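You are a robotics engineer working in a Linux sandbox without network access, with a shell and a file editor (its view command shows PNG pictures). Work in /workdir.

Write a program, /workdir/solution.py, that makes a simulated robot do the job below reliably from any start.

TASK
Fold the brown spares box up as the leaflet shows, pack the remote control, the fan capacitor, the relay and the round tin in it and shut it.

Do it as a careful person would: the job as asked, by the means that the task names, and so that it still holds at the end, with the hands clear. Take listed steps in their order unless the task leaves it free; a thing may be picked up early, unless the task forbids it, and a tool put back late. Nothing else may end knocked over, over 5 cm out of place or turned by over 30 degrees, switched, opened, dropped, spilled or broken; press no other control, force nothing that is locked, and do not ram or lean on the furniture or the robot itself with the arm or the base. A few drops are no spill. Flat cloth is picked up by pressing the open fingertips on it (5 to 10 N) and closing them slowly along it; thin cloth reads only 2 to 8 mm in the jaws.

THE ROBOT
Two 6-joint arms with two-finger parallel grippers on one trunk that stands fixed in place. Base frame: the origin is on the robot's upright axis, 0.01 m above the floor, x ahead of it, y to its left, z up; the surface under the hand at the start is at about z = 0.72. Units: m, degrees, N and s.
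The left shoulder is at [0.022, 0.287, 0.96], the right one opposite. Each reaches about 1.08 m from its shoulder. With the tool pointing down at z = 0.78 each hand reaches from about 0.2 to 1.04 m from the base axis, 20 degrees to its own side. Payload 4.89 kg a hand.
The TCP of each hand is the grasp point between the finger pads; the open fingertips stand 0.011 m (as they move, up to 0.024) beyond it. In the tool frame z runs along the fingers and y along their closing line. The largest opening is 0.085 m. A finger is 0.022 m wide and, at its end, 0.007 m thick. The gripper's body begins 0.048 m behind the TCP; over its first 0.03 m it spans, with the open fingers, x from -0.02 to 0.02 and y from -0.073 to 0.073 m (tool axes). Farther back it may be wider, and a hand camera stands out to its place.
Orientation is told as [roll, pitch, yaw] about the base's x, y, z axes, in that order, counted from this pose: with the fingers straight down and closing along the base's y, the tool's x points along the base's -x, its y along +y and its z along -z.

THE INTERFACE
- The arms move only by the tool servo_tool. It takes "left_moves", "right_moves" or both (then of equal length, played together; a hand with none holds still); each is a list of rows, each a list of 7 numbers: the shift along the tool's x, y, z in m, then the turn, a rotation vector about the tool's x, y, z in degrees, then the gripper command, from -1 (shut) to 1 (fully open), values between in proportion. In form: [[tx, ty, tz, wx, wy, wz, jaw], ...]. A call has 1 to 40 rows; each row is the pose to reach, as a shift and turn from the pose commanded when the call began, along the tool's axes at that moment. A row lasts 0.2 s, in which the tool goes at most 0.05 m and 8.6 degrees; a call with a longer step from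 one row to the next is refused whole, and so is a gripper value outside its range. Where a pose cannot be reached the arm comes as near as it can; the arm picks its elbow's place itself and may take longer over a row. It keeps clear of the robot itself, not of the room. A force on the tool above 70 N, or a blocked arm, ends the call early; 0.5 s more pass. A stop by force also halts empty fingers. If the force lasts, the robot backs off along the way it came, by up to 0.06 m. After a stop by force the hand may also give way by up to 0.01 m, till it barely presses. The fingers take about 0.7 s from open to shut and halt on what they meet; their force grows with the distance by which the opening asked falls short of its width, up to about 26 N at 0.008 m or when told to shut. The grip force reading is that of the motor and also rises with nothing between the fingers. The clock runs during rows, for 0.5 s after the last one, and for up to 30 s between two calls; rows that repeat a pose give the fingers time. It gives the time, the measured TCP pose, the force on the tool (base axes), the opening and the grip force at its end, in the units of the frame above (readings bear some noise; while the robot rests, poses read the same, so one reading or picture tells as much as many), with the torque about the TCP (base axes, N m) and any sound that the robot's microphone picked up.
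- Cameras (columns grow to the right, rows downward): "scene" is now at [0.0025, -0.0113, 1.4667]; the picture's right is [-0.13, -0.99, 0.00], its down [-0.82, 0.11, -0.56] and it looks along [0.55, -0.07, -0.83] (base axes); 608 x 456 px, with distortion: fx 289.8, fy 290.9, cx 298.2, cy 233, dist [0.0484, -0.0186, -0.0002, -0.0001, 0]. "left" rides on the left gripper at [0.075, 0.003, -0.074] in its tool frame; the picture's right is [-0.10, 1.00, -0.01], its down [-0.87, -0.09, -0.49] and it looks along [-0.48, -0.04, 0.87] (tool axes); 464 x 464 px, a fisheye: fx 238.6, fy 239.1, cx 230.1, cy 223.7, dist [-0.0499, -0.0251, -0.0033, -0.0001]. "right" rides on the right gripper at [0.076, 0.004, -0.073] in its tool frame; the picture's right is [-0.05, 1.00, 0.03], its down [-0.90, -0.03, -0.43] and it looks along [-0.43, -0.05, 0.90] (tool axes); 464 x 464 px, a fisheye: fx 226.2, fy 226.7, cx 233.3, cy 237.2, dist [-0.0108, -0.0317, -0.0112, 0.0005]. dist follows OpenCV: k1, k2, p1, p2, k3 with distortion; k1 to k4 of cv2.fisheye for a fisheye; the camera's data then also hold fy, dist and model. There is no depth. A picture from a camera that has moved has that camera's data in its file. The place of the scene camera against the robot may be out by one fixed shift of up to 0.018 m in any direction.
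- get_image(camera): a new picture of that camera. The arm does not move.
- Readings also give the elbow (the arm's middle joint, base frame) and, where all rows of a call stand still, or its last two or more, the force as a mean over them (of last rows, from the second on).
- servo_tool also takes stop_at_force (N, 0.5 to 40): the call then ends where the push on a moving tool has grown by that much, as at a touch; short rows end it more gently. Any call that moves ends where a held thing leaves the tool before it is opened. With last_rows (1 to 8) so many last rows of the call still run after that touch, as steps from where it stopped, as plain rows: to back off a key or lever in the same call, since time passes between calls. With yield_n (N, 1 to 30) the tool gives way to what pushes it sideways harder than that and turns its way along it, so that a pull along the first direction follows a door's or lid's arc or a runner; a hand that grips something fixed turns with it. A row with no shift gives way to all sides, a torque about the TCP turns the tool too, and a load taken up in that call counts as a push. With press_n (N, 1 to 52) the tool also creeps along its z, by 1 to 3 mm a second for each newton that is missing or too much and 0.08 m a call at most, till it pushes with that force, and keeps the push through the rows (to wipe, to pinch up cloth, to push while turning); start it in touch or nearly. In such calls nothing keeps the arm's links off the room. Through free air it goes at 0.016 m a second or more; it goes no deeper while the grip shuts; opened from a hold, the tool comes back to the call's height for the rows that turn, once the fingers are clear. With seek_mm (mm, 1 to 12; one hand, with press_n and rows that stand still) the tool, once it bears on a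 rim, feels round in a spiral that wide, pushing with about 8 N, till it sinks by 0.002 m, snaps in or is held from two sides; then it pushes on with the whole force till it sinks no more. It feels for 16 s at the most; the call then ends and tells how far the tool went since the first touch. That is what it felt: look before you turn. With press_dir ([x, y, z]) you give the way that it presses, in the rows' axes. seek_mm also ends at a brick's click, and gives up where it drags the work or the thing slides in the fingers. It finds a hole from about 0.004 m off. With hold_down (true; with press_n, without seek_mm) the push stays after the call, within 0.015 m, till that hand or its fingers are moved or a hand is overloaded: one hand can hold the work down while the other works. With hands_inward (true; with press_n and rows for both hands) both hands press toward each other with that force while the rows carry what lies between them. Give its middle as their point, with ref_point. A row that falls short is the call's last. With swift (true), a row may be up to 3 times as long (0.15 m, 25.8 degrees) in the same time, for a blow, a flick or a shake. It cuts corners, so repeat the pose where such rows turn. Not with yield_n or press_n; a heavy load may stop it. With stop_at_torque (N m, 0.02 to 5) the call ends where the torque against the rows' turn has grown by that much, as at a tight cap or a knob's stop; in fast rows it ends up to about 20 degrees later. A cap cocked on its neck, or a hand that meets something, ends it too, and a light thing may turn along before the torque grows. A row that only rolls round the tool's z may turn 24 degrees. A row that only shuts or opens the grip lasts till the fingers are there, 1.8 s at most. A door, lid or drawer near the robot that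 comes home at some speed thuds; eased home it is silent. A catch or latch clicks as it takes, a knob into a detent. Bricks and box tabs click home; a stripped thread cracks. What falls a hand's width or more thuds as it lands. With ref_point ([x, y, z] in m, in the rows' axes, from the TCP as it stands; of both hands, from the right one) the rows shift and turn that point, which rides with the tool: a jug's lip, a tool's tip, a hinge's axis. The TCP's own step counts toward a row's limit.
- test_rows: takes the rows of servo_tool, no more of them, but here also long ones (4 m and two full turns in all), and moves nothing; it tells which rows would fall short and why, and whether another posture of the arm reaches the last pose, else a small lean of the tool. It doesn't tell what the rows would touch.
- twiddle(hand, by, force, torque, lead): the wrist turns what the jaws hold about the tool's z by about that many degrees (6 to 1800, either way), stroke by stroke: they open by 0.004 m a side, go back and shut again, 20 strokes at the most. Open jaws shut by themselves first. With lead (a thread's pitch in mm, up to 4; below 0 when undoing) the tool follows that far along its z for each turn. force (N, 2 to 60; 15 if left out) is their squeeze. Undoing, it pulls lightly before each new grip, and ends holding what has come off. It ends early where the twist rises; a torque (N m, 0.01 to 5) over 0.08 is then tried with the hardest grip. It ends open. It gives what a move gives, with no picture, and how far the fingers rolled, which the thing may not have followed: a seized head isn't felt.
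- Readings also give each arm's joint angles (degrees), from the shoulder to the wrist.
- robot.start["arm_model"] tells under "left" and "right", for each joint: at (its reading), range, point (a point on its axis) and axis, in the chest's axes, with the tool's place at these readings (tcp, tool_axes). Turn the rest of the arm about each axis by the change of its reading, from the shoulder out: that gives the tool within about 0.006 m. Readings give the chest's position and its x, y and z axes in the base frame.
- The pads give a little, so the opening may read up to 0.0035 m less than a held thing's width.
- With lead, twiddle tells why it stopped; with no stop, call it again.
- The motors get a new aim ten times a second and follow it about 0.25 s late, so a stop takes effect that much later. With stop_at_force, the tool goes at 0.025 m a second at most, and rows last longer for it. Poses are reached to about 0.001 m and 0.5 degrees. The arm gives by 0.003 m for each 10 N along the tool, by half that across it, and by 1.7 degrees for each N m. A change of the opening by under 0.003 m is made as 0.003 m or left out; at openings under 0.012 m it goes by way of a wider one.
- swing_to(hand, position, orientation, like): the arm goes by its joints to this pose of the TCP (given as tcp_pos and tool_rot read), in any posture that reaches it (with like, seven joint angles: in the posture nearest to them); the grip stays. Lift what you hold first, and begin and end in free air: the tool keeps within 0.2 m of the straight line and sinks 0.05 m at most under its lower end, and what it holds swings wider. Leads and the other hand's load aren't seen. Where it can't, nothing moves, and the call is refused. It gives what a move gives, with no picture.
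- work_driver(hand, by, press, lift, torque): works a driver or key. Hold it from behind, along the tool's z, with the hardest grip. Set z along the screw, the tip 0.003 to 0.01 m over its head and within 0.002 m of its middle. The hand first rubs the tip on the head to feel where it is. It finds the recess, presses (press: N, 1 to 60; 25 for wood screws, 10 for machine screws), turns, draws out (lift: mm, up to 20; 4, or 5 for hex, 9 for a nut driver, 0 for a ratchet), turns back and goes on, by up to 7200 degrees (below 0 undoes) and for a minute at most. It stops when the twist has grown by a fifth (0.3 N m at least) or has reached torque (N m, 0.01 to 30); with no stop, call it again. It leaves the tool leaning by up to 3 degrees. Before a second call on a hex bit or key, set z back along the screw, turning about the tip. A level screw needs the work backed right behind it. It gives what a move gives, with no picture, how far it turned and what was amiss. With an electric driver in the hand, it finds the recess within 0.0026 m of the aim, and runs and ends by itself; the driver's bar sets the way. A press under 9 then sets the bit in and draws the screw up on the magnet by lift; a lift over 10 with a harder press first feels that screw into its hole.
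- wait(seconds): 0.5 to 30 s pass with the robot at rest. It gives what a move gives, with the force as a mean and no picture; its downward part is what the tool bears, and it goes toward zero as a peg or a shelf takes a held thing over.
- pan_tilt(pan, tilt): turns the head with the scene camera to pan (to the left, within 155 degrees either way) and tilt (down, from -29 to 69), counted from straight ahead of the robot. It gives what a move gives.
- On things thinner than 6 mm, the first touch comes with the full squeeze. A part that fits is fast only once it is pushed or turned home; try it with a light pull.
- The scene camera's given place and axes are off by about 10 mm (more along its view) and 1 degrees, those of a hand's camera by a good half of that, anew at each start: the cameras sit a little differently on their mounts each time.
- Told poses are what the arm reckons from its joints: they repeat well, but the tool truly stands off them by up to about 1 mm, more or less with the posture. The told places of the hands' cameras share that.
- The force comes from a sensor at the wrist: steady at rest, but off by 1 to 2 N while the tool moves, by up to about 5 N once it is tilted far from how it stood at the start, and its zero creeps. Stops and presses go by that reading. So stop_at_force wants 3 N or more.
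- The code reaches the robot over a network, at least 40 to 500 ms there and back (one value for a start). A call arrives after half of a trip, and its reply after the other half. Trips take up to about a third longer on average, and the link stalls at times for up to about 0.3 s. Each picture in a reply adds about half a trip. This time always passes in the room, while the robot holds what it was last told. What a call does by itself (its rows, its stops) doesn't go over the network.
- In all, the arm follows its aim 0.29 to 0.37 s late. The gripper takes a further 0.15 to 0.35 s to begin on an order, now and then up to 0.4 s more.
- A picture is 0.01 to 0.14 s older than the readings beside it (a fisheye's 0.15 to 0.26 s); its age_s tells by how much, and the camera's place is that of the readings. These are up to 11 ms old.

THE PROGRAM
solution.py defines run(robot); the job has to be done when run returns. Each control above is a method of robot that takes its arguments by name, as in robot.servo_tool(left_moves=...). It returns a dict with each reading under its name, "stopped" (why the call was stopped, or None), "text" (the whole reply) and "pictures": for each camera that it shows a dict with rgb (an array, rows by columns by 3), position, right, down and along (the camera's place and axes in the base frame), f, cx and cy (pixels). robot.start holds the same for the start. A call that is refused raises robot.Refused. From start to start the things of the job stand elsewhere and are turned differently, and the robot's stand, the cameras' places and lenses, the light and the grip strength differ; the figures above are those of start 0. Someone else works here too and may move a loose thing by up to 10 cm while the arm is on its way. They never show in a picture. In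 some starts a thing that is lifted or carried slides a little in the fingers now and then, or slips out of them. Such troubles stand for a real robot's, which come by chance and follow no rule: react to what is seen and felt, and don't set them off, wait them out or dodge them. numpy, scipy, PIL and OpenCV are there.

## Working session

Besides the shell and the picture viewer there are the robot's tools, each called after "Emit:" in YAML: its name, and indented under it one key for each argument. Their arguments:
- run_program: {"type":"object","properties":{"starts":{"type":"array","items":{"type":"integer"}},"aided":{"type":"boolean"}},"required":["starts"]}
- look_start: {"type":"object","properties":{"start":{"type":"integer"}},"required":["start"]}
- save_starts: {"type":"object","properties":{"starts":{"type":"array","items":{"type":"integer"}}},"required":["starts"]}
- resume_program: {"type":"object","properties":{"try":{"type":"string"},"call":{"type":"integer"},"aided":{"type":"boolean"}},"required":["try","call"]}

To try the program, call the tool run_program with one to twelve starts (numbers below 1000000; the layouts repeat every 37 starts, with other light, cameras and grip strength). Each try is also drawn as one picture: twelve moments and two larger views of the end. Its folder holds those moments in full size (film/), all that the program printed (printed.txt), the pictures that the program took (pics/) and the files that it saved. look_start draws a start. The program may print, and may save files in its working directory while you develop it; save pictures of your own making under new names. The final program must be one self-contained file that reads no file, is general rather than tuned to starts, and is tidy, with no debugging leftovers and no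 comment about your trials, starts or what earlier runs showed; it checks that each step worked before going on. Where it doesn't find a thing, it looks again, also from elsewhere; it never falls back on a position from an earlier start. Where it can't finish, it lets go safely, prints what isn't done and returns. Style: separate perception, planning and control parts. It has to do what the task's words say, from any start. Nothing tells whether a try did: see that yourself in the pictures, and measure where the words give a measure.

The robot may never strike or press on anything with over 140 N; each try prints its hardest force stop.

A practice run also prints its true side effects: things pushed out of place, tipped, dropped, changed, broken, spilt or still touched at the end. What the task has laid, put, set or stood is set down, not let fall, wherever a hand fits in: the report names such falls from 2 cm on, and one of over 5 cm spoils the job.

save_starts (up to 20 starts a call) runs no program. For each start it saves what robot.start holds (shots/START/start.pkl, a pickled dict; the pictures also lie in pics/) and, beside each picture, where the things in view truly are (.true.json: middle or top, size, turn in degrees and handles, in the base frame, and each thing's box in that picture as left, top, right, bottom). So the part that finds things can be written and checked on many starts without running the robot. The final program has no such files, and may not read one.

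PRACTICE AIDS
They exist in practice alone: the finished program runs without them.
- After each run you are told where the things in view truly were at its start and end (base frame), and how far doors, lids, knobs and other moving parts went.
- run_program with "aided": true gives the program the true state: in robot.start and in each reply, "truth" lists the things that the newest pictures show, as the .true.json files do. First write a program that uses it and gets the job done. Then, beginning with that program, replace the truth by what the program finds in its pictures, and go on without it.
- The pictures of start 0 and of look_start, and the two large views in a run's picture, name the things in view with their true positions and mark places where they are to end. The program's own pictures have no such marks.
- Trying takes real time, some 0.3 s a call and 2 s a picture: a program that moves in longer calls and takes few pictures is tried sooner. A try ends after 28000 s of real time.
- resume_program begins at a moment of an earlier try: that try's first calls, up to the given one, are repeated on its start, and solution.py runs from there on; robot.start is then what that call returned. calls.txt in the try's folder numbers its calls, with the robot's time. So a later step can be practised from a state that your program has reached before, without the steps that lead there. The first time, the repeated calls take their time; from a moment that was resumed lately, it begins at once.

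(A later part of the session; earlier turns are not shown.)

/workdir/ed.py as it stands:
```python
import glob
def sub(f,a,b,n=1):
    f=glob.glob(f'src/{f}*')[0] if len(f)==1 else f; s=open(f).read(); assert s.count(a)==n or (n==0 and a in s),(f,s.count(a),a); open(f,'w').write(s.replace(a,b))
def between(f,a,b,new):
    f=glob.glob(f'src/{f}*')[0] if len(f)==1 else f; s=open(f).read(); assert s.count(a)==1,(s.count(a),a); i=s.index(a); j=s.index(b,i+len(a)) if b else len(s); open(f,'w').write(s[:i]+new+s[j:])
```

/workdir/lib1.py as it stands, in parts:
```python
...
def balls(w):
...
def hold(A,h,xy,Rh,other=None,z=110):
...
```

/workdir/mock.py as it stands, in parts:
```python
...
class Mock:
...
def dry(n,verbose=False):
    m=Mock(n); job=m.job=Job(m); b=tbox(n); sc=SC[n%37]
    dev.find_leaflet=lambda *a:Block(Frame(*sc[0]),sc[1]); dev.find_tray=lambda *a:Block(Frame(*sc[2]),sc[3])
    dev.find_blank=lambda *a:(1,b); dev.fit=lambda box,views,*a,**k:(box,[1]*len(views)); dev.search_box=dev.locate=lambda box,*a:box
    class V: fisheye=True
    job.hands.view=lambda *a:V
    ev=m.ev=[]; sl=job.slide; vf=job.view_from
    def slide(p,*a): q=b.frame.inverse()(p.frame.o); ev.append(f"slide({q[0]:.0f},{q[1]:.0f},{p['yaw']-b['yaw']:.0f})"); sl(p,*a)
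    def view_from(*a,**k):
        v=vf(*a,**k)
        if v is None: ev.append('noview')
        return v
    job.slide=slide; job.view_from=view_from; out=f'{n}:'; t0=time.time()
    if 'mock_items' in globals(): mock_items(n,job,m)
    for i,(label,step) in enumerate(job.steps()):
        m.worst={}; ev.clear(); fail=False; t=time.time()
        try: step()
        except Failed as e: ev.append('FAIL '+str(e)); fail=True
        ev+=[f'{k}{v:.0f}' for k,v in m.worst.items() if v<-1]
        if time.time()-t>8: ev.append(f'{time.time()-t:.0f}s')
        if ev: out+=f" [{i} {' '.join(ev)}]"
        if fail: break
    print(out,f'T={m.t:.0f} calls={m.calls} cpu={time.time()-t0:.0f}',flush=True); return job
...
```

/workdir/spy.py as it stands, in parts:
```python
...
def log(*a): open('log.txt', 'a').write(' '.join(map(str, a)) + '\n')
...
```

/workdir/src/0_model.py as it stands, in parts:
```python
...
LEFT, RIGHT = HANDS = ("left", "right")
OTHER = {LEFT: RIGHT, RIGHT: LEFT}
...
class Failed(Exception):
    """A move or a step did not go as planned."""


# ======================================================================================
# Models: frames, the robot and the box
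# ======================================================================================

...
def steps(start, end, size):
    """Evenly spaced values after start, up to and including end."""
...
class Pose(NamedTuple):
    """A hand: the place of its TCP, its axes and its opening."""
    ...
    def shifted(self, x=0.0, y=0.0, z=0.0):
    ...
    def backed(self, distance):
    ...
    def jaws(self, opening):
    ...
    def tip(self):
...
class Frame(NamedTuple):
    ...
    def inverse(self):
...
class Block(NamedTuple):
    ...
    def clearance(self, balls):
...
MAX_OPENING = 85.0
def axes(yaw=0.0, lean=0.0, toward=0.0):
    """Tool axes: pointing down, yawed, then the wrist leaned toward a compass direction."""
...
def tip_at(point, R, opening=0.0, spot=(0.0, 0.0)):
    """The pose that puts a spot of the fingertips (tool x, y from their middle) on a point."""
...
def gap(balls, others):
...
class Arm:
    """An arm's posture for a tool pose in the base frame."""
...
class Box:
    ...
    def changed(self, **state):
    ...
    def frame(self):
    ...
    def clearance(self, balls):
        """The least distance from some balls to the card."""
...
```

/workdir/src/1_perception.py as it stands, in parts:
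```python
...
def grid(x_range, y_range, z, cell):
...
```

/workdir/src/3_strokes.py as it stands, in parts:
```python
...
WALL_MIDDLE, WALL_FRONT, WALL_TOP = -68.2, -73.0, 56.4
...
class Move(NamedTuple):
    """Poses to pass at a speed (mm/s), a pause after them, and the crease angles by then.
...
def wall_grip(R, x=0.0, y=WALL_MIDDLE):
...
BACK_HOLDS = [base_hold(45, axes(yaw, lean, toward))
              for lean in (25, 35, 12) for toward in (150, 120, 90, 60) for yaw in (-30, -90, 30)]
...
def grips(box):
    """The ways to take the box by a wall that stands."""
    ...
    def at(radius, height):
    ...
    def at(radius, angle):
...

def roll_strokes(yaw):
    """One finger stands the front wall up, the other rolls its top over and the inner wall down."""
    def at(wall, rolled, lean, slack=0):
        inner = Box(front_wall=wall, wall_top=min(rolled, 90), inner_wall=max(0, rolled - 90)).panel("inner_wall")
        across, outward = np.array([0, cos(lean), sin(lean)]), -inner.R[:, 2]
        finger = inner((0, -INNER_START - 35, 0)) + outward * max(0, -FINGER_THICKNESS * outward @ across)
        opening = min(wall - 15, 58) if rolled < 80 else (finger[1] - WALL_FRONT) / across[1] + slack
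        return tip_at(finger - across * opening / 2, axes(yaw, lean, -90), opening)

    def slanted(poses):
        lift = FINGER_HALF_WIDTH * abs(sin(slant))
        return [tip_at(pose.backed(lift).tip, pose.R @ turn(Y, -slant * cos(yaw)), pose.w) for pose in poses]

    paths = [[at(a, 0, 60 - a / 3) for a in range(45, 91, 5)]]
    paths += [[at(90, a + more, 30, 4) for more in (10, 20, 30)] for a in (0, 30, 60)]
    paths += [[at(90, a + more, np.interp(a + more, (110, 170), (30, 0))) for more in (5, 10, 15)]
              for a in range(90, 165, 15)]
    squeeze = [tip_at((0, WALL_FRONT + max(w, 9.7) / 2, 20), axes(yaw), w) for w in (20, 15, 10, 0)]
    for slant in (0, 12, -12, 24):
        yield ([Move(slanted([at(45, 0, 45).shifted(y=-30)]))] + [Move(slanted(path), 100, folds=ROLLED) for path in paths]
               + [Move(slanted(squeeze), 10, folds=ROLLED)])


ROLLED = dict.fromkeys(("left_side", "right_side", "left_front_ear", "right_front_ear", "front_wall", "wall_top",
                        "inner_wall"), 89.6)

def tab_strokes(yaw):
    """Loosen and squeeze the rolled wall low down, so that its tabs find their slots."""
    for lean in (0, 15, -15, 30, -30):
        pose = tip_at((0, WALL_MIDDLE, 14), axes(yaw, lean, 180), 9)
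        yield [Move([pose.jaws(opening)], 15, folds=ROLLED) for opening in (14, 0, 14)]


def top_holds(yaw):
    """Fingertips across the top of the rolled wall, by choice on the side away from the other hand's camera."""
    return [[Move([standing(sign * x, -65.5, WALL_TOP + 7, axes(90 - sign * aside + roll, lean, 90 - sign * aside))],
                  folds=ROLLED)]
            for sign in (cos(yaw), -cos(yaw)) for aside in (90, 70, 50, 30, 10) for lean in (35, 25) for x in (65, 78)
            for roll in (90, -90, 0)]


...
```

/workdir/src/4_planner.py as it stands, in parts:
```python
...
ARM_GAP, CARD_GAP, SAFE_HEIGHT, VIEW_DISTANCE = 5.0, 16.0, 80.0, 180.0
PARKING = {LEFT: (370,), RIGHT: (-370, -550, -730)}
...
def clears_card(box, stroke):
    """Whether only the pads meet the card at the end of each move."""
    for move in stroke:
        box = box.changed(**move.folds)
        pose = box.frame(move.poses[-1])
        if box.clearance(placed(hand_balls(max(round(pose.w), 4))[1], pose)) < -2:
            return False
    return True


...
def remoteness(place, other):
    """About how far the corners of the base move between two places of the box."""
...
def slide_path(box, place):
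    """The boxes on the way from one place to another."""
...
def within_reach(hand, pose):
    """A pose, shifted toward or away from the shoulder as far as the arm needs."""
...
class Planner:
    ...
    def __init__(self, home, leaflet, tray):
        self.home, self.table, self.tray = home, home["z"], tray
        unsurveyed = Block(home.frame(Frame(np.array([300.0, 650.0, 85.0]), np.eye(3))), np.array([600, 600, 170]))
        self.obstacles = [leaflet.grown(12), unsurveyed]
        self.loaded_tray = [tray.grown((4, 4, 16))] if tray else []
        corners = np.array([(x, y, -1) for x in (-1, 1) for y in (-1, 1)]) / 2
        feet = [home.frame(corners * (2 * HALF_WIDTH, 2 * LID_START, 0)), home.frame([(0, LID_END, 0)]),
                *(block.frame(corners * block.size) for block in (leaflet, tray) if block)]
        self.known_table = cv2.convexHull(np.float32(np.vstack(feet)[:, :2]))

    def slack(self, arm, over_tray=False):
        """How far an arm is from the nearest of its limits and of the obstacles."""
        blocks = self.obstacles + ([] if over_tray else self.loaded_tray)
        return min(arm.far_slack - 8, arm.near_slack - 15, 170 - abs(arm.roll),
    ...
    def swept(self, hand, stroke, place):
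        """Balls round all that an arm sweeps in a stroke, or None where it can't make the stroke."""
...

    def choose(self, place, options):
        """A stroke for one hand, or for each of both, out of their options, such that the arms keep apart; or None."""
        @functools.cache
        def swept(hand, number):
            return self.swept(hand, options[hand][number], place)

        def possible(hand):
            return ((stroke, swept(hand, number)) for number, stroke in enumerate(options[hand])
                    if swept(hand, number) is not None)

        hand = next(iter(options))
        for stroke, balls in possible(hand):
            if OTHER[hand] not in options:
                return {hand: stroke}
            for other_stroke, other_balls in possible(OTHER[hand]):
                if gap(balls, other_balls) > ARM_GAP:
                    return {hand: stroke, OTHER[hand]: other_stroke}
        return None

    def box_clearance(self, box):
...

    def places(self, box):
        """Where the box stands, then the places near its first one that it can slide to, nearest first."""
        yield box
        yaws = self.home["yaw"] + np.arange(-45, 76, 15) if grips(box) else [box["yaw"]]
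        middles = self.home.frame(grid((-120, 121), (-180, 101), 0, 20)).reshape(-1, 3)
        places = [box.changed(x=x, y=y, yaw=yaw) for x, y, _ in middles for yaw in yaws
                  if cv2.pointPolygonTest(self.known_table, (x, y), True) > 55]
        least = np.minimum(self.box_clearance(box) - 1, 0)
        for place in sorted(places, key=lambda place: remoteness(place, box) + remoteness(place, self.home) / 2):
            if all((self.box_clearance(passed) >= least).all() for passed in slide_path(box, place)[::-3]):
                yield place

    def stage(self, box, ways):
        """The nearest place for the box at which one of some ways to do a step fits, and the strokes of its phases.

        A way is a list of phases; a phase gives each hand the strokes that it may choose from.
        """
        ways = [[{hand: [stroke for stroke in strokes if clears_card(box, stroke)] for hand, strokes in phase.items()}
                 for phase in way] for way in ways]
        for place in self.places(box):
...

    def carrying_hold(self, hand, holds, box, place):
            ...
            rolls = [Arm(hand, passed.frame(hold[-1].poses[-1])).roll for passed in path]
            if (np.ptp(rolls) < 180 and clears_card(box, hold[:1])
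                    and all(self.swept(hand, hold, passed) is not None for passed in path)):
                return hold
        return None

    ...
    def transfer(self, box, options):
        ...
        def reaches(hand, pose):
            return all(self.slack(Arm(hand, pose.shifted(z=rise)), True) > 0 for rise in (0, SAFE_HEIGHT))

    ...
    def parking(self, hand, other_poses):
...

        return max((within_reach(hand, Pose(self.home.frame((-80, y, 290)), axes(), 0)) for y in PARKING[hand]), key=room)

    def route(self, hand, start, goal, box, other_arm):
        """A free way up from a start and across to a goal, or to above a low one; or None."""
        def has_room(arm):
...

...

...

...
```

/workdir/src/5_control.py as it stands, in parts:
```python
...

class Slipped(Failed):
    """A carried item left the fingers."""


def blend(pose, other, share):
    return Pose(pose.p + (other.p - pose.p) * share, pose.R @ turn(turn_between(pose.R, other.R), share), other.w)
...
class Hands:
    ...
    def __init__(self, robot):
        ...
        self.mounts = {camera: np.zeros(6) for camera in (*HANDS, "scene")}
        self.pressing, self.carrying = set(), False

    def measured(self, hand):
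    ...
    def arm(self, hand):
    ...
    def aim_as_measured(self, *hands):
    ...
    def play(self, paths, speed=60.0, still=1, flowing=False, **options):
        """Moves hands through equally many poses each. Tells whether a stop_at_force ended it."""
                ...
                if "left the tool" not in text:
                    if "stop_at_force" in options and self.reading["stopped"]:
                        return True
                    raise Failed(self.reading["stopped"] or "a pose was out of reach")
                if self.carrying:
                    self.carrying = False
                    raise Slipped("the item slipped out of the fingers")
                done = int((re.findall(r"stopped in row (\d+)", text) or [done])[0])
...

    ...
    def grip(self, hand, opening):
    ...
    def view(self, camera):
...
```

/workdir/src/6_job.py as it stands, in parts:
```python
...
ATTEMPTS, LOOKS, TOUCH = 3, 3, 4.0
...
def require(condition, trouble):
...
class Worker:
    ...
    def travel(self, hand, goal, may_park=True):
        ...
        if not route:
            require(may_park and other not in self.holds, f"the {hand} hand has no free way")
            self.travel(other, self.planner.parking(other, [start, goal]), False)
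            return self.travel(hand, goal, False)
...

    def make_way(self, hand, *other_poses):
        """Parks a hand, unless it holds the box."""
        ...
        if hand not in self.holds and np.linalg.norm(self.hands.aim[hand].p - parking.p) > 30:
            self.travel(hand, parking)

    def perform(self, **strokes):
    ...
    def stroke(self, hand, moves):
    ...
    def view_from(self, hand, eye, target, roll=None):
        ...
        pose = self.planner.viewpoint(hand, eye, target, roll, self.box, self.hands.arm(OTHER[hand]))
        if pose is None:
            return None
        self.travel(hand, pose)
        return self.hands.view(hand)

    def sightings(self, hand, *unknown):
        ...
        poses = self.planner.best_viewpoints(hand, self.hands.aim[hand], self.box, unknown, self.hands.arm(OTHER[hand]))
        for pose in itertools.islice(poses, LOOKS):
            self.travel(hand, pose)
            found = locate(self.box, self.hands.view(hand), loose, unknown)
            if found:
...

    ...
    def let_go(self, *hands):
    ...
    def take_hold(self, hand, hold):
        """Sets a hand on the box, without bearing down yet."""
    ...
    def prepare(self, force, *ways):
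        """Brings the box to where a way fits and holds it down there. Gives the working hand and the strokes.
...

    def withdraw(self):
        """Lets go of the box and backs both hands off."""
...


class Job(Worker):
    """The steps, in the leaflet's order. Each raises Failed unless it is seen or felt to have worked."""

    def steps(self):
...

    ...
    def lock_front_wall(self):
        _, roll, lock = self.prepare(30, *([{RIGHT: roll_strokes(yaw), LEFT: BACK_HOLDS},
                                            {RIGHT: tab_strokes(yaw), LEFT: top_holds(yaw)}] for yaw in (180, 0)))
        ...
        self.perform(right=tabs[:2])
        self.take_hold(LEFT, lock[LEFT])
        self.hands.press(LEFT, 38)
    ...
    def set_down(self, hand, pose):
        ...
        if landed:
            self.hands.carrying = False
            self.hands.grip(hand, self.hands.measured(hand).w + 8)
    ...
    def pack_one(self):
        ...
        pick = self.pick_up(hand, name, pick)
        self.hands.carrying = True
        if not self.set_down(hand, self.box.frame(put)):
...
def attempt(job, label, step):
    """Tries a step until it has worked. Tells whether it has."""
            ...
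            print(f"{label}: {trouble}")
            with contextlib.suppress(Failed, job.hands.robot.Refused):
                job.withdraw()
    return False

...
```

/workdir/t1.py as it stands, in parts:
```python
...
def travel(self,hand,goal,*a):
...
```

View /workdir/v/a.png

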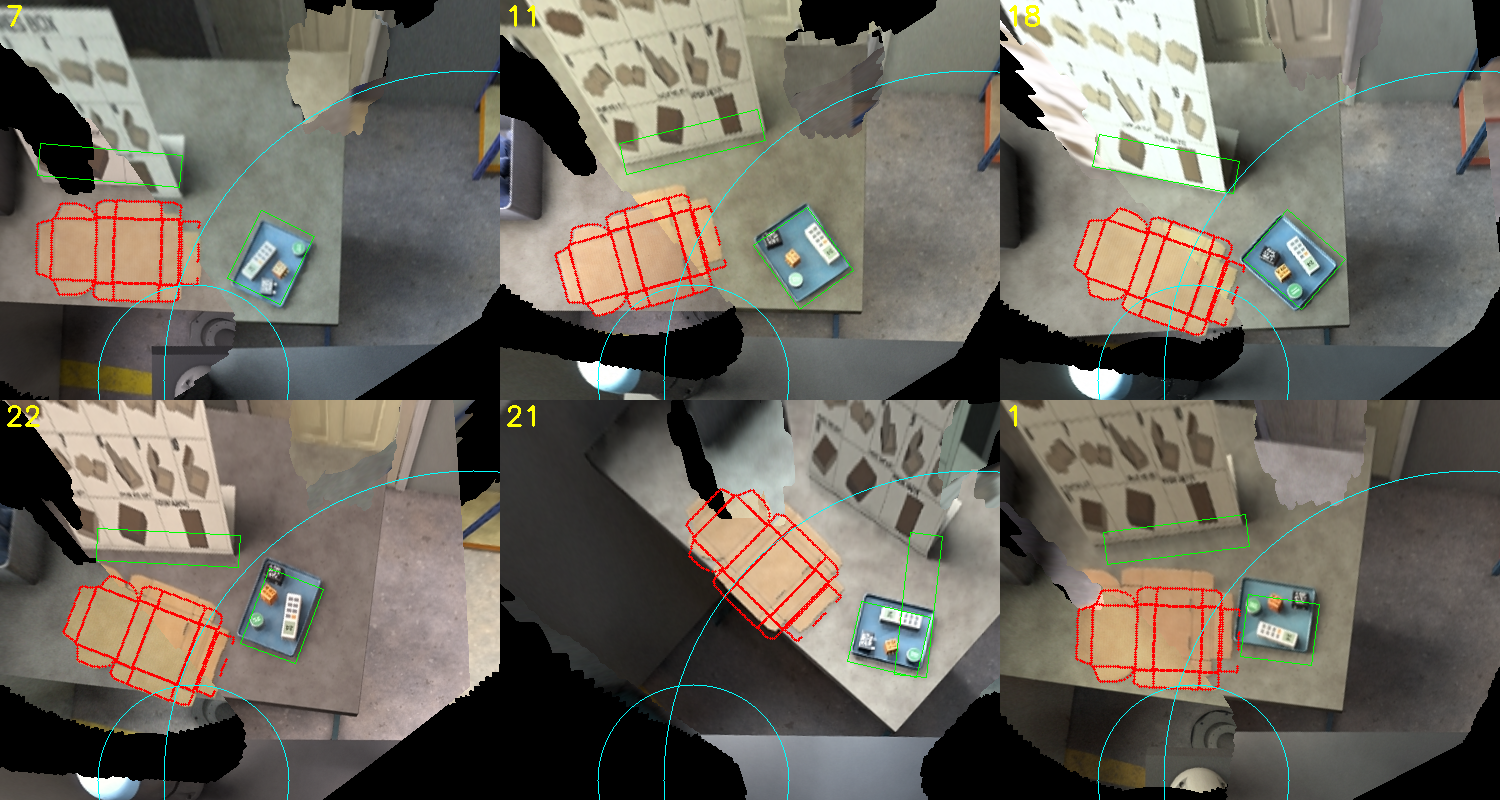

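```bash
cd /workdir && python3 - <<'E'
from ed import *
sub('0','''    """A move or a step did not go as planned."""
''','''    """A move or a step did not go as planned."""


class Blocked(Failed):
    """An arm can't get to where it should."""
''')
sub('5','''class Slipped(Failed):
    """A carried item left the fingers."""


''','')
sub('5','''                    if "stop_at_force" in options and self.reading["stopped"]:
                        return True
                    raise Failed(self.reading["stopped"] or "a pose was out of reach")
                if self.carrying:
                    self.carrying = False
                    raise Slipped("the item slipped out of the fingers")''','''                    if not self.reading["stopped"]:
                        raise Blocked("a pose was out of reach")
                    if "stop_at_force" in options:
                        return True
                    raise Failed(self.reading["stopped"])
                if self.carrier:
                    self.carrier = None
                    raise Failed("the item slipped out of the fingers")''')
sub('5','self.pressing, self.carrying = set(), False','self.pressing, self.carrier = set(), None')
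sub('6','self.hands.carrying = False','self.hands.carrier = None')
sub('6','self.hands.carrying = True','self.hands.carrier = hand')
sub('3','def roll_strokes(yaw):','def roll_strokes(yaw, tabs):')
between('3','''        yield ([Move(slanted([at(45, 0, 45)''','ROLLED = ','''        yield [Move(slanted([at(45, 0, 45).shifted(y=-30)])), *(Move(slanted(path), 100, folds=ROLLED) for path in paths),
               Move(slanted(squeeze), 10, folds=ROLLED), Move([slanted(squeeze)[-1].jaws(14)]), *tabs[:2]]


''')
between('3','def tab_strokes(yaw):','def top_holds','''def tab_stroke(yaw, lean):
    """Loosen and squeeze the rolled wall low down, so that its tabs find their slots."""
    pose = tip_at((0, WALL_MIDDLE, 14), axes(yaw, lean, 180), 9)
    return [Move([pose.jaws(opening)], 15, folds=ROLLED) for opening in (14, 0, 14)]


''')
between('6','''        _, roll, lock = self.prepare(''','''        self.take_hold(LEFT, lock[LEFT])''','''        ways = [[{RIGHT: roll_strokes(yaw, tab_stroke(yaw, lean)), LEFT: BACK_HOLDS},
                 {RIGHT: [tab_stroke(yaw, lean)], LEFT: top_holds(yaw)}]
                for lean in (0, 15, -15, 30, -30) for yaw in (180, 0)]
        _, roll, lock = self.prepare(30, *ways)
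        self.hands.clicks, tabs = 0, lock[RIGHT]
        self.stroke(RIGHT, roll)
        self.holds[RIGHT] = wall_grip(tabs[0].poses[0].R)
''')
sub('4','''            if OTHER[hand] not in options:
                return {hand: stroke}
            for other_stroke, other_balls in possible(OTHER[hand]):''','''            if OTHER[hand] not in options and self.clears_parked(hand, balls):
                return {hand: stroke}
            for other_stroke, other_balls in possible(OTHER[hand]):''')
sub('4','''in enumerate(options[hand])
''','''in enumerate(options.get(hand, ()))
''')
sub('4','''    def choose(self''','''    def clears_parked(self, hand, balls):
        """Whether the other hand can park clear of an arm's balls."""
        return any(gap(balls, Arm(OTHER[hand], pose).body) > ARM_GAP for pose in self.parkings[OTHER[hand]])

    def choose(self''')
sub('4','''        self.known_table = cv2.convexHull(np.float32(np.vstack(feet)[:, :2]))
''','''        self.known_table = cv2.convexHull(np.float32(np.vstack(feet)[:, :2]))
        self.parkings = {hand: [within_reach(hand, Pose(home.frame((-80, y, 290)), axes(), 0)) for y in PARKING[hand]]
                         for hand in HANDS}
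        self.awkward = []
''')
between('4','        return max((within_reach(hand, Pose(self.home.frame((-80','\n    def route','        return max(self.parkings[hand], key=room)\n')
sub('4','''            if (np.ptp(rolls) < 180 and clears_card(box, hold[:1])
                    and all(self.swept(hand, hold, passed) is not None for passed in path)):
''','''            sweeps = (self.swept(hand, hold, passed) for passed in path)
            if (np.ptp(rolls) < 180 and clears_card(box, hold[:1])
                    and all(balls is not None and self.clears_parked(hand, balls) for balls in sweeps)):
''')
sub('4','''            return all(self.slack(Arm(hand, pose.shifted(z=rise)), True) > 0 for rise in (0, SAFE_HEIGHT))''','''            arms = [Arm(hand, pose.shifted(z=rise)) for rise in (0, SAFE_HEIGHT)]
            return all(self.slack(arm, True) > 0 and self.clears_parked(hand, arm.body) for arm in arms)''')
between('4','    def places(self, box):','    def stage','''    def places(self, box):
        """Where the box stands, then the places near its first one that it can slide to; none that proved awkward."""
        yaws = self.home["yaw"] + np.arange(-45, 76, 15) if grips(box) else [box["yaw"]]
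        middles = self.home.frame(grid((-120, 121), (-180, 101), 0, 20)).reshape(-1, 3)
        places = [box.changed(x=x, y=y, yaw=yaw) for x, y, _ in middles for yaw in yaws
                  if cv2.pointPolygonTest(self.known_table, (x, y), True) > 55]
        least = np.minimum(self.box_clearance(box) - 1, 0)
        for place in [box, *sorted(places, key=lambda place: remoteness(place, box) + remoteness(place, self.home) / 2)]:
            if (all(remoteness(place, other) > 10 for other in self.awkward)
                    and all((self.box_clearance(passed) >= least).all() for passed in slide_path(box, place)[::-3])):
                yield place

''')
sub('6','''            require(may_park and other not in self.holds, f"the {hand} hand has no free way")
''','''            if other in self.holds or not may_park:
                raise Blocked(f"the {hand} hand has no free way")
''')
between('6','    def withdraw(self):','\n\nclass Job','''    def withdraw(self, hand):
        """Lets go of whatever a hand holds or touches, and backs it off."""
        self.hands.aim_as_measured(hand)
        pose = self.hands.aim[hand]
        height = pose.tip[2] - self.box["z"]
        if hand == self.hands.carrier:
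            self.hands.carrier = None
            self.hands.play({hand: [pose.shifted(z=-height)]}, 20, stop_at_force=TOUCH)
        elif hand in self.holds or min(height - 30, self.box.clearance(self.hands.arm(hand).balls)) > 30:
            return self.let_go(hand)
        self.hands.play({hand: [self.hands.aim[hand].backed(3)]})
        self.hands.grip(hand, min(MAX_OPENING, self.hands.measured(hand).w + 8))
        self.hands.play({hand: [within_reach(hand, self.hands.aim[hand].backed(60))]}, 40)

    def recover(self, trouble):
        """Frees both hands after some trouble, and notes a place of the box that blocked one."""
        if isinstance(trouble, Blocked):
            self.planner.awkward.append(self.box)
        for hand in sorted(HANDS, key=self.holds.__contains__) if self.box else ():
            with contextlib.suppress(Failed, self.hands.robot.Refused):
                self.withdraw(hand)
''')
sub('6','''            step()
            return True''','''            step()
            job.planner.awkward.clear()
            return True''')
sub('6','''            with contextlib.suppress(Failed, job.hands.robot.Refused):
                job.withdraw()
''','''            job.recover(trouble)
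''')
sub('6','''        for pose in itertools.islice(poses, LOOKS):
            self.travel(hand, pose)
            found =''','''        for _ in itertools.islice((pose for pose in poses if self.gets_to(hand, pose)), LOOKS):
            found =''')
sub('6','''        if pose is None:
            return None
        self.travel(hand, pose)
        return self.hands.view(hand)''','''        return self.hands.view(hand) if pose and self.gets_to(hand, pose) else None''')
sub('6','''            self.travel(hand, parking)
''','''            self.gets_to(hand, parking)
''')
sub('6','''    def make_way(self''','''    def gets_to(self, hand, goal):
        """Takes a hand to a pose if it can get there, and tells so."""
        with contextlib.suppress(Blocked):
            self.travel(hand, goal)
            return True
        return False

    def make_way(self''')
sub('mock.py','''        try: step()
        except Failed as e: ev.append('FAIL '+str(e)); fail=True
''','''        for k in range(3):
            try: step(); fail=False; job.planner.awkward.clear(); break
            except Failed as e: ev.append(('FAIL ' if k==2 else 'retry ')+str(e)[4:]); fail=True; job.recover(e)
''')
sub('mock.py','''    class V: fisheye=True
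''','''    class V: fisheye=True
    rng=np.random.default_rng(n+1000*int(os.environ.get('SEED',0)))
    if 'SEED' in os.environ:
        N=lambda s:np.r_[rng.normal(0,s,2),0]; sc=[(sc[0][0]+N(8),sc[0][1]),sc[1],(sc[2][0]+N(5),sc[2][1]),sc[3]]
        dev.locate=lambda box,v,loose,unknown:box.changed(x=box['x']+rng.normal(0,1.5),y=box['y']+rng.normal(0,1.5),yaw=box['yaw']+rng.normal(0,.6),**{k:box[k]+rng.uniform(-3,3) for k in unknown})
''')
E
python3 t1.py 7 11 18 22 | cut -c1-260 | sed 's/ \[1[3-6] [lr]:[^]]*\]//g'
cat > x1.py <<'E'
def experiment(job,spy):
    p=job.planner; L=p.obstacles[0].frame; T=spy.T
    if 'box leaflet' in T: log('# leaflet',V(L.inverse()(np.array(T['box leaflet']['centre'])*1000)),round(np.degrees(np.arctan2(L.R[1,1],L.R[0,1]))-T['box leaflet']['yaw']))
    t=T['blue picking tray']; log('# tray',p.tray and V(np.r_[p.tray.frame.o-np.array(t['centre'])*1000,p.tray.size[:2],np.array(t['size'])*1000]))
    for label,step in job.steps()[13:17]: log('STEP',label); log(' END',attempt(job,label,step))
E
python3 build.py cheat=2 exp=x1.py at=1
```

```text
7: [3 slide(0,0,-15)] [4 slide(0,0,0) gap-3] [5 slide(-0,-60,30)] T=935 calls=398 cpu=23
11: [2 slide(0,0,-30)] [4 slide(0,0,-15) gap-3] [5 slide(0,0,0)] [6 slide(0,0,15)] [8 slide(20,0,15)] [10 slide(20,-20,15)] [11 slide(20,-20,0)] [17 slide(20,-20,15)] T=1113 calls=488 cpu=28
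['fold_front_ear', 'fold', 'stroke'] ['left']
   right start (-22.3 -79.3 144.7) far,near,roll,leaf,bin,gap,card (199.0 418.0 -137.3 249.3 380.4 40.9 90.1)
   right goal (-136.0 -92.0 11.6) far,near,roll,leaf,bin,gap,card (240.5 376.5 162.6 301.2 452.5 6.4 0.5)
   right goal up (-136.0 -92.0 80.0) far,near,roll,leaf,bin,gap,card (247.8 369.2 162.6 324.2 452.9 -26.7 28.1)
['fold_front_ear', 'fold', 'stroke'] ['left']
   right start (-22.3 -79.3 144.7) far,near,roll,leaf,bin,gap,card (219.4 397.6 -137.6 251.7 400.4 46.2 90.1)
   right goal (-136.0 -92.0 11.6) far,near,roll,leaf,bin,gap,card (260.7 356.3 162.4 305.9 472.2 13.4 0.5)
   right goal up (-136.0 -92.0 80.0) far,near,roll,leaf,bin,gap,card (268.3 348.7 162.4 328.6 472.6 -18.7 28.1)
['fold_front_ear', 'fold', 'stroke'] ['left']
   right start (-22.3 -79.3 144.7) far,near,roll,leaf,bin,gap,card (239.8 377.2 -137.9 254.2 420.4 49.1 90.1)
   right goal (-136.0 -92.0 11.6) far,near,roll,leaf,bin,gap,card (280.9 336.1 162.1 311.8 492.0 9.5 0.5)
   right goal up (-136.0 -92.0 80.0) far,near,roll,leaf,bin,gap,card (288.8 328.2 162.1 334.0 492.3 -22.6 28.1)
18: [0 gap-3] [2 slide(-0,20,-30) 9s] [3 slide(-0,20,-15)] [4 slide(20,20,15) retry right hand has no free way slide(20,0,15) retry right hand has no free way slide(20,-20,15) FAIL right hand has no free way] T=387 calls=172 cpu=19
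22: [4 slide(0,0,15) gap-3] [5 slide(0,0,30) slide(0,0,15)] [6 slide(0,0,30)] [10 slide(0,0,45)] T=974 calls=428 cpu=23
```

Emit:
run_program:
  starts: [19,21,15,31,20,35,42,55,59,61]
  aided: true

```text
start 19: the program ran to its end; ended at 188 s after 116 calls; force stops 0; side effects: none; picture: runs/059_start19/film.png
truly, at the start (base frame, m): brown spares box middle [0.644, 0.209, 0.734], turned 12.0 degrees; remote control middle [0.72, -0.114, 0.745], turned 79.0 degrees; brown spares box inside top [0.643, 0.211, 0.736], turned 12.0 degrees; fan capacitor middle [0.635, -0.193, 0.746], turned 128.0 degrees; relay middle [0.714, -0.174, 0.748], turned -90.0 degrees; round tin middle [0.77, -0.214, 0.746], turned 92.0 degrees; blue picking tray middle [0.709, -0.162, 0.738], turned 90.0 degrees; brown spares box left side middle [0.523, 0.183, 0.734], turned to 0.0 degrees (shut 90.0, open 0.0); brown spares box left front ear middle [0.544, 0.088, 0.734], turned to -0.0 degrees (shut 90.0, open 0.0); brown spares box left back ear middle [0.503, 0.279, 0.734], turned to 0.0 degrees (shut 90.0, open 0.0); brown spares box front wall middle [0.664, 0.113, 0.734], turned to -0.0 degrees (shut 90.0, open 0.0); brown spares box back wall middle [0.623, 0.306, 0.734], turned to -0.0 degrees (shut 90.0, open 0.0); brown spares box wall top middle [0.671, 0.084, 0.734], turned to -0.0 degrees (shut 90.0, open 0.0); brown spares box inner wall middle [0.677, 0.056, 0.734], turned to -0.0 degrees (shut 90.0, open 0.0); brown spares box left lid wing middle [0.493, 0.376, 0.734], turned to 0.0 degrees (shut 90.0, open 0.0); brown spares box lid middle [0.603, 0.396, 0.734], turned to 0.0 degrees (shut 90.0, open 0.0)
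truly, at the end (base frame, m): brown spares box middle [0.644, 0.209, 0.734], turned 12.0 degrees; remote control middle [0.638, 0.248, 0.745], turned 103.0 degrees; brown spares box inside top [0.643, 0.211, 0.736], turned 12.0 degrees; fan capacitor middle [0.595, 0.176, 0.745], turned 102.0 degrees; relay middle [0.652, 0.187, 0.747], turned -77.0 degrees; round tin middle [0.705, 0.199, 0.745], turned 118.0 degrees; brown spares box right side middle [0.764, 0.236, 0.734], turned to 0.0 degrees (shut 90.0, open 0.0); brown spares box front wall middle [0.664, 0.113, 0.734], turned to 0.0 degrees (shut 90.0, open 0.0); brown spares box right front ear middle [0.784, 0.14, 0.734], turned to 0.0 degrees (shut 90.0, open 0.0); brown spares box wall top middle [0.671, 0.084, 0.734], turned to -0.0 degrees (shut 90.0, open 0.0); brown spares box back wall middle [0.623, 0.306, 0.734], turned to 0.0 degrees (shut 90.0, open 0.0); brown spares box right back ear middle [0.743, 0.331, 0.734], turned to 0.0 degrees (shut 90.0, open 0.0); brown spares box inner wall middle [0.677, 0.056, 0.734], turned to -0.0 degrees (shut 90.0, open 0.0); brown spares box left side middle [0.523, 0.183, 0.734], turned to 0.0 degrees (shut 90.0, open 0.0); brown spares box left front ear middle [0.544, 0.088, 0.734], turned to 0.0 degrees (shut 90.0, open 0.0); box leaflet middle [0.93, 0.261, 0.865], turned -74.0 degrees
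truly, parts that move: brown spares box left side turns from 90 (shut) to 0 (open) degrees: 0 at the start, 0 to 0 on the way, 0 at the end; brown spares box left front ear turns from 90 (shut) to 0 (open) degrees: -0 at the start, -0 to -0 on the way, 0 at the end; brown spares box left back ear turns from 90 (shut) to 0 (open) degrees: 0 at the start, 0 to 0 on the way, 0 at the end; brown spares box front wall turns from 90 (shut) to 0 (open) degrees: -0 at the start, -0 to -0 on the way, 0 at the end; brown spares box back wall turns from 90 (shut) to 0 (open) degrees: -0 at the start, -0 to -0 on the way, 0 at the end; brown spares box wall top turns from 90 (shut) to 0 (open) degrees: -0 at the start, -0 to -0 on the way, -0 at the end; brown spares box inner wall turns from 90 (shut) to 0 (open) degrees: -0 at the start, -0 to -0 on the way, -0 at the end; brown spares box left lid wing turns from 90 (shut) to 0 (open) degrees: 0 at the start, 0 to 0 on the way, 0 at the end

start 21: the program ran to its end; ended at 192 s after 115 calls; force stops 0; side effects: none; picture: runs/059_start21/film.png
truly, at the start (base frame, m): brown spares box middle [0.67, 0.173, 0.736], turned -44.0 degrees; remote control middle [0.512, -0.183, 0.749], turned -14.0 degrees; brown spares box inside top [0.671, 0.174, 0.738], turned -44.0 degrees; fan capacitor middle [0.445, -0.089, 0.748], turned 167.0 degrees; relay middle [0.428, -0.156, 0.75], turned 106.0 degrees; round tin middle [0.406, -0.219, 0.748], turned 72.0 degrees; brown spares box left front ear middle [0.514, 0.189, 0.736], turned to -0.0 degrees (shut 90.0, open 0.0); blue picking tray middle [0.48, -0.162, 0.741], turned -13.0 degrees; brown spares box front wall middle [0.601, 0.103, 0.736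], turned to -0.0 degrees (shut 90.0, open 0.0); brown spares box wall top middle [0.58, 0.081, 0.736], turned to -0.0 degrees (shut 90.0, open 0.0); brown spares box inner wall middle [0.56, 0.06, 0.736], turned to -0.0 degrees (shut 90.0, open 0.0); brown spares box left side middle [0.582, 0.259, 0.736], turned to -0.0 degrees (shut 90.0, open 0.0); box leaflet middle [0.901, -0.137, 0.868], turned -124.0 degrees; brown spares box right front ear middle [0.69, 0.017, 0.736], turned to -0.0 degrees (shut 90.0, open 0.0); brown spares box left back ear middle [0.651, 0.329, 0.736], turned to 0.0 degrees (shut 90.0, open 0.0); brown spares box back wall middle [0.739, 0.243, 0.736], turned to -0.0 degrees (shut 90.0, open 0.0)
truly, at the end (base frame, m): brown spares box middle [0.67, 0.173, 0.736], turned -44.0 degrees; remote control middle [0.699, 0.202, 0.747], turned 45.0 degrees; brown spares box inside top [0.671, 0.174, 0.738], turned -44.0 degrees; fan capacitor middle [0.616, 0.197, 0.747], turned -134.0 degrees; relay middle [0.659, 0.156, 0.749], turned 46.0 degrees; round tin middle [0.695, 0.115, 0.747], turned 90.0 degrees; brown spares box right side middle [0.758, 0.087, 0.736], turned to 0.0 degrees (shut 90.0, open 0.0); brown spares box front wall middle [0.601, 0.103, 0.736], turned to 0.0 degrees (shut 90.0, open 0.0); brown spares box right front ear middle [0.69, 0.017, 0.736], turned to 0.0 degrees (shut 90.0, open 0.0); brown spares box wall top middle [0.58, 0.081, 0.736], turned to -0.0 degrees (shut 90.0, open 0.0); brown spares box back wall middle [0.739, 0.243, 0.736], turned to 0.0 degrees (shut 90.0, open 0.0); brown spares box right back ear middle [0.826, 0.156, 0.736], turned to 0.0 degrees (shut 90.0, open 0.0); brown spares box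 inner wall middle [0.56, 0.06, 0.736], turned to -0.0 degrees (shut 90.0, open 0.0); brown spares box left side middle [0.582, 0.259, 0.736], turned to 0.0 degrees (shut 90.0, open 0.0); brown spares box left front ear middle [0.514, 0.189, 0.736], turned to 0.0 degrees (shut 90.0, open 0.0); brown spares box left back ear middle [0.651, 0.329, 0.736], turned to 0.0 degrees (shut 90.0, open 0.0)
truly, parts that move: brown spares box left front ear turns from 90 (shut) to 0 (open) degrees: -0 at the start, -0 to -0 on the way, 0 at the end; brown spares box front wall turns from 90 (shut) to 0 (open) degrees: -0 at the start, -0 to -0 on the way, 0 at the end; brown spares box wall top turns from 90 (shut) to 0 (open) degrees: -0 at the start, -0 to -0 on the way, -0 at the end; brown spares box inner wall turns from 90 (shut) to 0 (open) degrees: -0 at the start, -0 to -0 on the way, -0 at the end; brown spares box left side turns from 90 (shut) to 0 (open) degrees: -0 at the start, -0 to -0 on the way, 0 at the end; brown spares box right front ear turns from 90 (shut) to 0 (open) degrees: -0 at the start, -0 to -0 on the way, 0 at the end; brown spares box left back ear turns from 90 (shut) to 0 (open) degrees: 0 at the start, 0 to 0 on the way, 0 at the end; brown spares box back wall turns from 90 (shut) to 0 (open) degrees: -0 at the start, -0 to -0 on the way, 0 at the end

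start 15: the program ran to its end; ended at 203 s after 121 calls; force stops 0; side effects: none; picture: runs/059_start15/film.png
truly, at the start (base frame, m): brown spares box middle [0.754, 0.177, 0.74], turned -48.0 degrees; remote control middle [0.556, -0.106, 0.751], turned -131.0 degrees; brown spares box inside top [0.755, 0.178, 0.741], turned -48.0 degrees; fan capacitor middle [0.461, -0.119, 0.751], turned 154.0 degrees; relay middle [0.505, -0.165, 0.752], turned -95.0 degrees; round tin middle [0.538, -0.215, 0.751], turned -40.0 degrees; blue picking tray middle [0.527, -0.122, 0.744], turned 46.0 degrees; brown spares box left front ear middle [0.599, 0.204, 0.74], turned to -0.0 degrees (shut 90.0, open 0.0); brown spares box inner wall middle [0.636, 0.072, 0.74], turned to -0.0 degrees (shut 90.0, open 0.0); brown spares box wall top middle [0.658, 0.092, 0.74], turned to -0.0 degrees (shut 90.0, open 0.0); brown spares box front wall middle [0.68, 0.112, 0.74], turned to -0.0 degrees (shut 90.0, open 0.0); brown spares box left side middle [0.672, 0.269, 0.74], turned to 0.0 degrees (shut 90.0, open 0.0); brown spares box right front ear middle [0.763, 0.021, 0.74], turned to -0.0 degrees (shut 90.0, open 0.0); brown spares box left back ear middle [0.745, 0.334, 0.74], turned to 0.0 degrees (shut 90.0, open 0.0); box leaflet middle [0.915, -0.098, 0.871], turned -148.0 degrees; brown spares box back wall middle [0.827, 0.243, 0.74], turned to -0.0 degrees (shut 90.0, open 0.0)
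truly, at the end (base frame, m): brown spares box middle [0.754, 0.177, 0.74], turned -48.0 degrees; remote control middle [0.781, 0.201, 0.75], turned -138.0 degrees; brown spares box inside top [0.755, 0.178, 0.741], turned -48.0 degrees; fan capacitor middle [0.699, 0.204, 0.75], turned -139.0 degrees; relay middle [0.738, 0.161, 0.751], turned -139.0 degrees; round tin middle [0.771, 0.121, 0.75], turned -19.0 degrees; brown spares box right side middle [0.836, 0.085, 0.74], turned to 0.0 degrees (shut 90.0, open 0.0); brown spares box front wall middle [0.68, 0.112, 0.74], turned to 0.0 degrees (shut 90.0, open 0.0); brown spares box right front ear middle [0.763, 0.021, 0.74], turned to 0.0 degrees (shut 90.0, open 0.0); brown spares box wall top middle [0.658, 0.092, 0.74], turned to -0.0 degrees (shut 90.0, open 0.0); brown spares box back wall middle [0.827, 0.243, 0.74], turned to 0.0 degrees (shut 90.0, open 0.0); brown spares box right back ear middle [0.908, 0.15, 0.74], turned to 0.0 degrees (shut 90.0, open 0.0); brown spares box inner wall middle [0.636, 0.072, 0.74], turned to -0.0 degrees (shut 90.0, open 0.0); brown spares box left side middle [0.672, 0.269, 0.74], turned to 0.0 degrees (shut 90.0, open 0.0); brown spares box left front ear middle [0.599, 0.204, 0.74], turned to 0.0 degrees (shut 90.0, open 0.0); brown spares box left back ear middle [0.745, 0.334, 0.74], turned to 0.0 degrees (shut 90.0, open 0.0)
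truly, parts that move: brown spares box left front ear turns from 90 (shut) to 0 (open) degrees: -0 at the start, -0 to -0 on the way, 0 at the end; brown spares box inner wall turns from 90 (shut) to 0 (open) degrees: -0 at the start, -0 to -0 on the way, -0 at the end; brown spares box wall top turns from 90 (shut) to 0 (open) degrees: -0 at the start, -0 to -0 on the way, -0 at the end; brown spares box front wall turns from 90 (shut) to 0 (open) degrees: -0 at the start, -0 to -0 on the way, 0 at the end; brown spares box left side turns from 90 (shut) to 0 (open) degrees: 0 at the start, 0 to 0 on the way, 0 at the end; brown spares box right front ear turns from 90 (shut) to 0 (open) degrees: -0 at the start, -0 to -0 on the way, 0 at the end; brown spares box left back ear turns from 90 (shut) to 0 (open) degrees: 0 at the start, 0 to 0 on the way, 0 at the end; brown spares box back wall turns from 90 (shut) to 0 (open) degrees: -0 at the start, -0 to -0 on the way, 0 at the end

start 31: the program ran to its end; ended at 234 s after 146 calls; force stops 0; side effects: none; picture: runs/059_start31/film.png
truly, at the start (base frame, m): brown spares box middle [0.682, -0.024, 0.733], turned -38.0 degrees; remote control middle [0.541, -0.353, 0.745], turned 47.0 degrees; brown spares box inside top [0.683, -0.022, 0.735], turned -38.0 degrees; fan capacitor middle [0.628, -0.332, 0.746], turned 138.0 degrees; relay middle [0.573, -0.317, 0.747], turned 65.0 degrees; round tin middle [0.532, -0.269, 0.745], turned -33.0 degrees; blue picking tray middle [0.553, -0.339, 0.738], turned -124.0 degrees; brown spares box left front ear middle [0.525, -0.026, 0.733], turned to -0.0 degrees (shut 90.0, open 0.0); brown spares box left side middle [0.584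, 0.051, 0.733], turned to -0.0 degrees (shut 90.0, open 0.0); brown spares box front wall middle [0.622, -0.102, 0.733], turned to -0.0 degrees (shut 90.0, open 0.0); brown spares box wall top middle [0.603, -0.125, 0.733], turned to -0.0 degrees (shut 90.0, open 0.0); brown spares box inner wall middle [0.586, -0.149, 0.733], turned to -0.0 degrees (shut 90.0, open 0.0); brown spares box left back ear middle [0.644, 0.129, 0.733], turned to 0.0 degrees (shut 90.0, open 0.0); brown spares box back wall middle [0.742, 0.054, 0.733], turned to -0.0 degrees (shut 90.0, open 0.0); brown spares box right front ear middle [0.72, -0.176, 0.733], turned to -0.0 degrees (shut 90.0, open 0.0); brown spares box right side middle [0.779, -0.099, 0.733], turned to 0.0 degrees (shut 90.0, open 0.0)
truly, at the end (base frame, m): brown spares box middle [0.682, -0.024, 0.733], turned -38.0 degrees; remote control middle [0.706, 0.005, 0.743], turned 52.0 degrees; brown spares box inside top [0.683, -0.022, 0.735], turned -38.0 degrees; fan capacitor middle [0.624, -0.008, 0.745], turned -128.0 degrees; relay middle [0.67, -0.042, 0.746], turned 52.0 degrees; round tin middle [0.713, -0.077, 0.744], turned -23.0 degrees; brown spares box right side middle [0.779, -0.099, 0.733], turned to 0.0 degrees (shut 90.0, open 0.0); brown spares box front wall middle [0.622, -0.102, 0.733], turned to 0.0 degrees (shut 90.0, open 0.0); brown spares box right front ear middle [0.72, -0.176, 0.733], turned to 0.0 degrees (shut 90.0, open 0.0); brown spares box wall top middle [0.603, -0.125, 0.733], turned to -0.0 degrees (shut 90.0, open 0.0); brown spares box back wall middle [0.742, 0.054, 0.733], turned to 0.0 degrees (shut 90.0, open 0.0); brown spares box right back ear middle [0.839, -0.022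, 0.733], turned to 0.0 degrees (shut 90.0, open 0.0); brown spares box inner wall middle [0.586, -0.149, 0.733], turned to -0.0 degrees (shut 90.0, open 0.0); brown spares box left side middle [0.584, 0.051, 0.733], turned to 0.0 degrees (shut 90.0, open 0.0); brown spares box left front ear middle [0.525, -0.026, 0.733], turned to 0.0 degrees (shut 90.0, open 0.0); brown spares box left back ear middle [0.644, 0.129, 0.733], turned to 0.0 degrees (shut 90.0, open 0.0)
truly, parts that move: brown spares box left front ear turns from 90 (shut) to 0 (open) degrees: -0 at the start, -0 to -0 on the way, 0 at the end; brown spares box left side turns from 90 (shut) to 0 (open) degrees: -0 at the start, -0 to -0 on the way, 0 at the end; brown spares box front wall turns from 90 (shut) to 0 (open) degrees: -0 at the start, -0 to -0 on the way, 0 at the end; brown spares box wall top turns from 90 (shut) to 0 (open) degrees: -0 at the start, -0 to -0 on the way, -0 at the end; brown spares box inner wall turns from 90 (shut) to 0 (open) degrees: -0 at the start, -0 to -0 on the way, -0 at the end; brown spares box left back ear turns from 90 (shut) to 0 (open) degrees: 0 at the start, 0 to 0 on the way, 0 at the end; brown spares box back wall turns from 90 (shut) to 0 (open) degrees: -0 at the start, -0 to -0 on the way, 0 at the end; brown spares box right front ear turns from 90 (shut) to 0 (open) degrees: -0 at the start, -0 to -0 on the way, 0 at the end
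pack the remote control: a finger met something

start 20: the program ran to its end; ended at 228 s after 132 calls; force stops 0; side effects: none; picture: runs/059_start20/film.png
truly, at the start (base frame, m): brown spares box middle [0.512, 0.456, 0.736], turned -9.0 degrees; remote control middle [0.599, 0.073, 0.748], turned -26.0 degrees; brown spares box inside top [0.512, 0.457, 0.738], turned -9.0 degrees; fan capacitor middle [0.616, -0.03, 0.748], turned -134.0 degrees; relay middle [0.661, 0.032, 0.75], turned 27.0 degrees; round tin middle [0.694, 0.075, 0.747], turned 47.0 degrees; brown spares box back wall middle [0.528, 0.553, 0.736], turned to -0.0 degrees (shut 90.0, open 0.0); brown spares box front wall middle [0.497, 0.359, 0.736], turned to -0.0 degrees (shut 90.0, open 0.0); brown spares box right side middle [0.634, 0.436, 0.736], turned to 0.0 degrees (shut 90.0, open 0.0); brown spares box wall top middle [0.492, 0.329, 0.736], turned to -0.0 degrees (shut 90.0, open 0.0); brown spares box left side middle [0.391, 0.475, 0.736], turned to -0.0 degrees (shut 90.0, open 0.0); brown spares box right back ear middle [0.649, 0.533, 0.736], turned to 0.0 degrees (shut 90.0, open 0.0); brown spares box right front ear middle [0.618, 0.34, 0.736], turned to -0.0 degrees (shut 90.0, open 0.0); brown spares box left back ear middle [0.406, 0.571, 0.736], turned to 0.0 degrees (shut 90.0, open 0.0); brown spares box inner wall middle [0.487, 0.3, 0.736], turned to -0.0 degrees (shut 90.0, open 0.0); brown spares box left front ear middle [0.375, 0.379, 0.736], turned to -0.0 degrees (shut 90.0, open 0.0)
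truly, at the end (base frame, m): brown spares box middle [0.512, 0.456, 0.736], turned -9.0 degrees; remote control middle [0.517, 0.491, 0.747], turned 81.0 degrees; brown spares box inside top [0.512, 0.457, 0.738], turned -9.0 degrees; fan capacitor middle [0.453, 0.441, 0.747], turned -99.0 degrees; relay middle [0.51, 0.432, 0.749], turned 81.0 degrees; round tin middle [0.563, 0.423, 0.746], turned 81.0 degrees; brown spares box right side middle [0.634, 0.436, 0.736], turned to 0.0 degrees (shut 90.0, open 0.0); brown spares box front wall middle [0.497, 0.359, 0.736], turned to 0.0 degrees (shut 90.0, open 0.0); brown spares box right front ear middle [0.618, 0.34, 0.736], turned to 0.0 degrees (shut 90.0, open 0.0); brown spares box wall top middle [0.492, 0.329, 0.736], turned to -0.0 degrees (shut 90.0, open 0.0); brown spares box back wall middle [0.528, 0.553, 0.736], turned to 0.0 degrees (shut 90.0, open 0.0); brown spares box right back ear middle [0.649, 0.533, 0.736], turned to 0.0 degrees (shut 90.0, open 0.0); brown spares box inner wall middle [0.487, 0.3, 0.736], turned to -0.0 degrees (shut 90.0, open 0.0); brown spares box left side middle [0.391, 0.475, 0.736], turned to 0.0 degrees (shut 90.0, open 0.0); brown spares box left front ear middle [0.375, 0.379, 0.736], turned to 0.0 degrees (shut 90.0, open 0.0); brown spares box left back ear middle [0.406, 0.571, 0.736], turned to 0.0 degrees (shut 90.0, open 0.0)
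truly, parts that move: brown spares box back wall turns from 90 (shut) to 0 (open) degrees: -0 at the start, -0 to -0 on the way, 0 at the end; brown spares box front wall turns from 90 (shut) to 0 (open) degrees: -0 at the start, -0 to -0 on the way, 0 at the end; brown spares box right side turns from 90 (shut) to 0 (open) degrees: 0 at the start, 0 to 0 on the way, 0 at the end; brown spares box wall top turns from 90 (shut) to 0 (open) degrees: -0 at the start, -0 to -0 on the way, -0 at the end; brown spares box left side turns from 90 (shut) to 0 (open) degrees: -0 at the start, -0 to -0 on the way, 0 at the end; brown spares box right back ear turns from 90 (shut) to 0 (open) degrees: 0 at the start, 0 to 0 on the way, 0 at the end; brown spares box right front ear turns from 90 (shut) to 0 (open) degrees: -0 at the start, -0 to -0 on the way, 0 at the end; brown spares box left back ear turns from 90 (shut) to 0 (open) degrees: 0 at the start, 0 to 0 on the way, 0 at the end

start 35: the program ran to its end; ended at 242 s after 143 calls; force stops 0; side effects: none; picture: runs/059_start35/film.png
truly, at the start (base frame, m): brown spares box middle [0.694, 0.153, 0.725], turned -23.0 degrees; remote control middle [0.502, -0.124, 0.736], turned 130.0 degrees; brown spares box inside top [0.694, 0.154, 0.727], turned -23.0 degrees; fan capacitor middle [0.502, -0.24, 0.738], turned 47.0 degrees; relay middle [0.536, -0.188, 0.739], turned 113.0 degrees; round tin middle [0.604, -0.143, 0.737], turned -30.0 degrees; brown spares box left front ear middle [0.542, 0.111, 0.725], turned to -0.0 degrees (shut 90.0, open 0.0); brown spares box left side middle [0.58, 0.201, 0.725], turned to -0.0 degrees (shut 90.0, open 0.0); brown spares box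 left back ear middle [0.618, 0.291, 0.725], turned to 0.0 degrees (shut 90.0, open 0.0); brown spares box front wall middle [0.655, 0.062, 0.725], turned to -0.0 degrees (shut 90.0, open 0.0); brown spares box wall top middle [0.644, 0.035, 0.725], turned to -0.0 degrees (shut 90.0, open 0.0); brown spares box inner wall middle [0.632, 0.008, 0.725], turned to -0.0 degrees (shut 90.0, open 0.0); blue picking tray middle [0.53, -0.179, 0.73], turned 122.0 degrees; brown spares box back wall middle [0.732, 0.243, 0.725], turned to -0.0 degrees (shut 90.0, open 0.0); brown spares box left lid wing middle [0.666, 0.376, 0.725], turned to 0.0 degrees (shut 90.0, open 0.0); brown spares box right front ear middle [0.769, 0.015, 0.725], turned to -0.0 degrees (shut 90.0, open 0.0)
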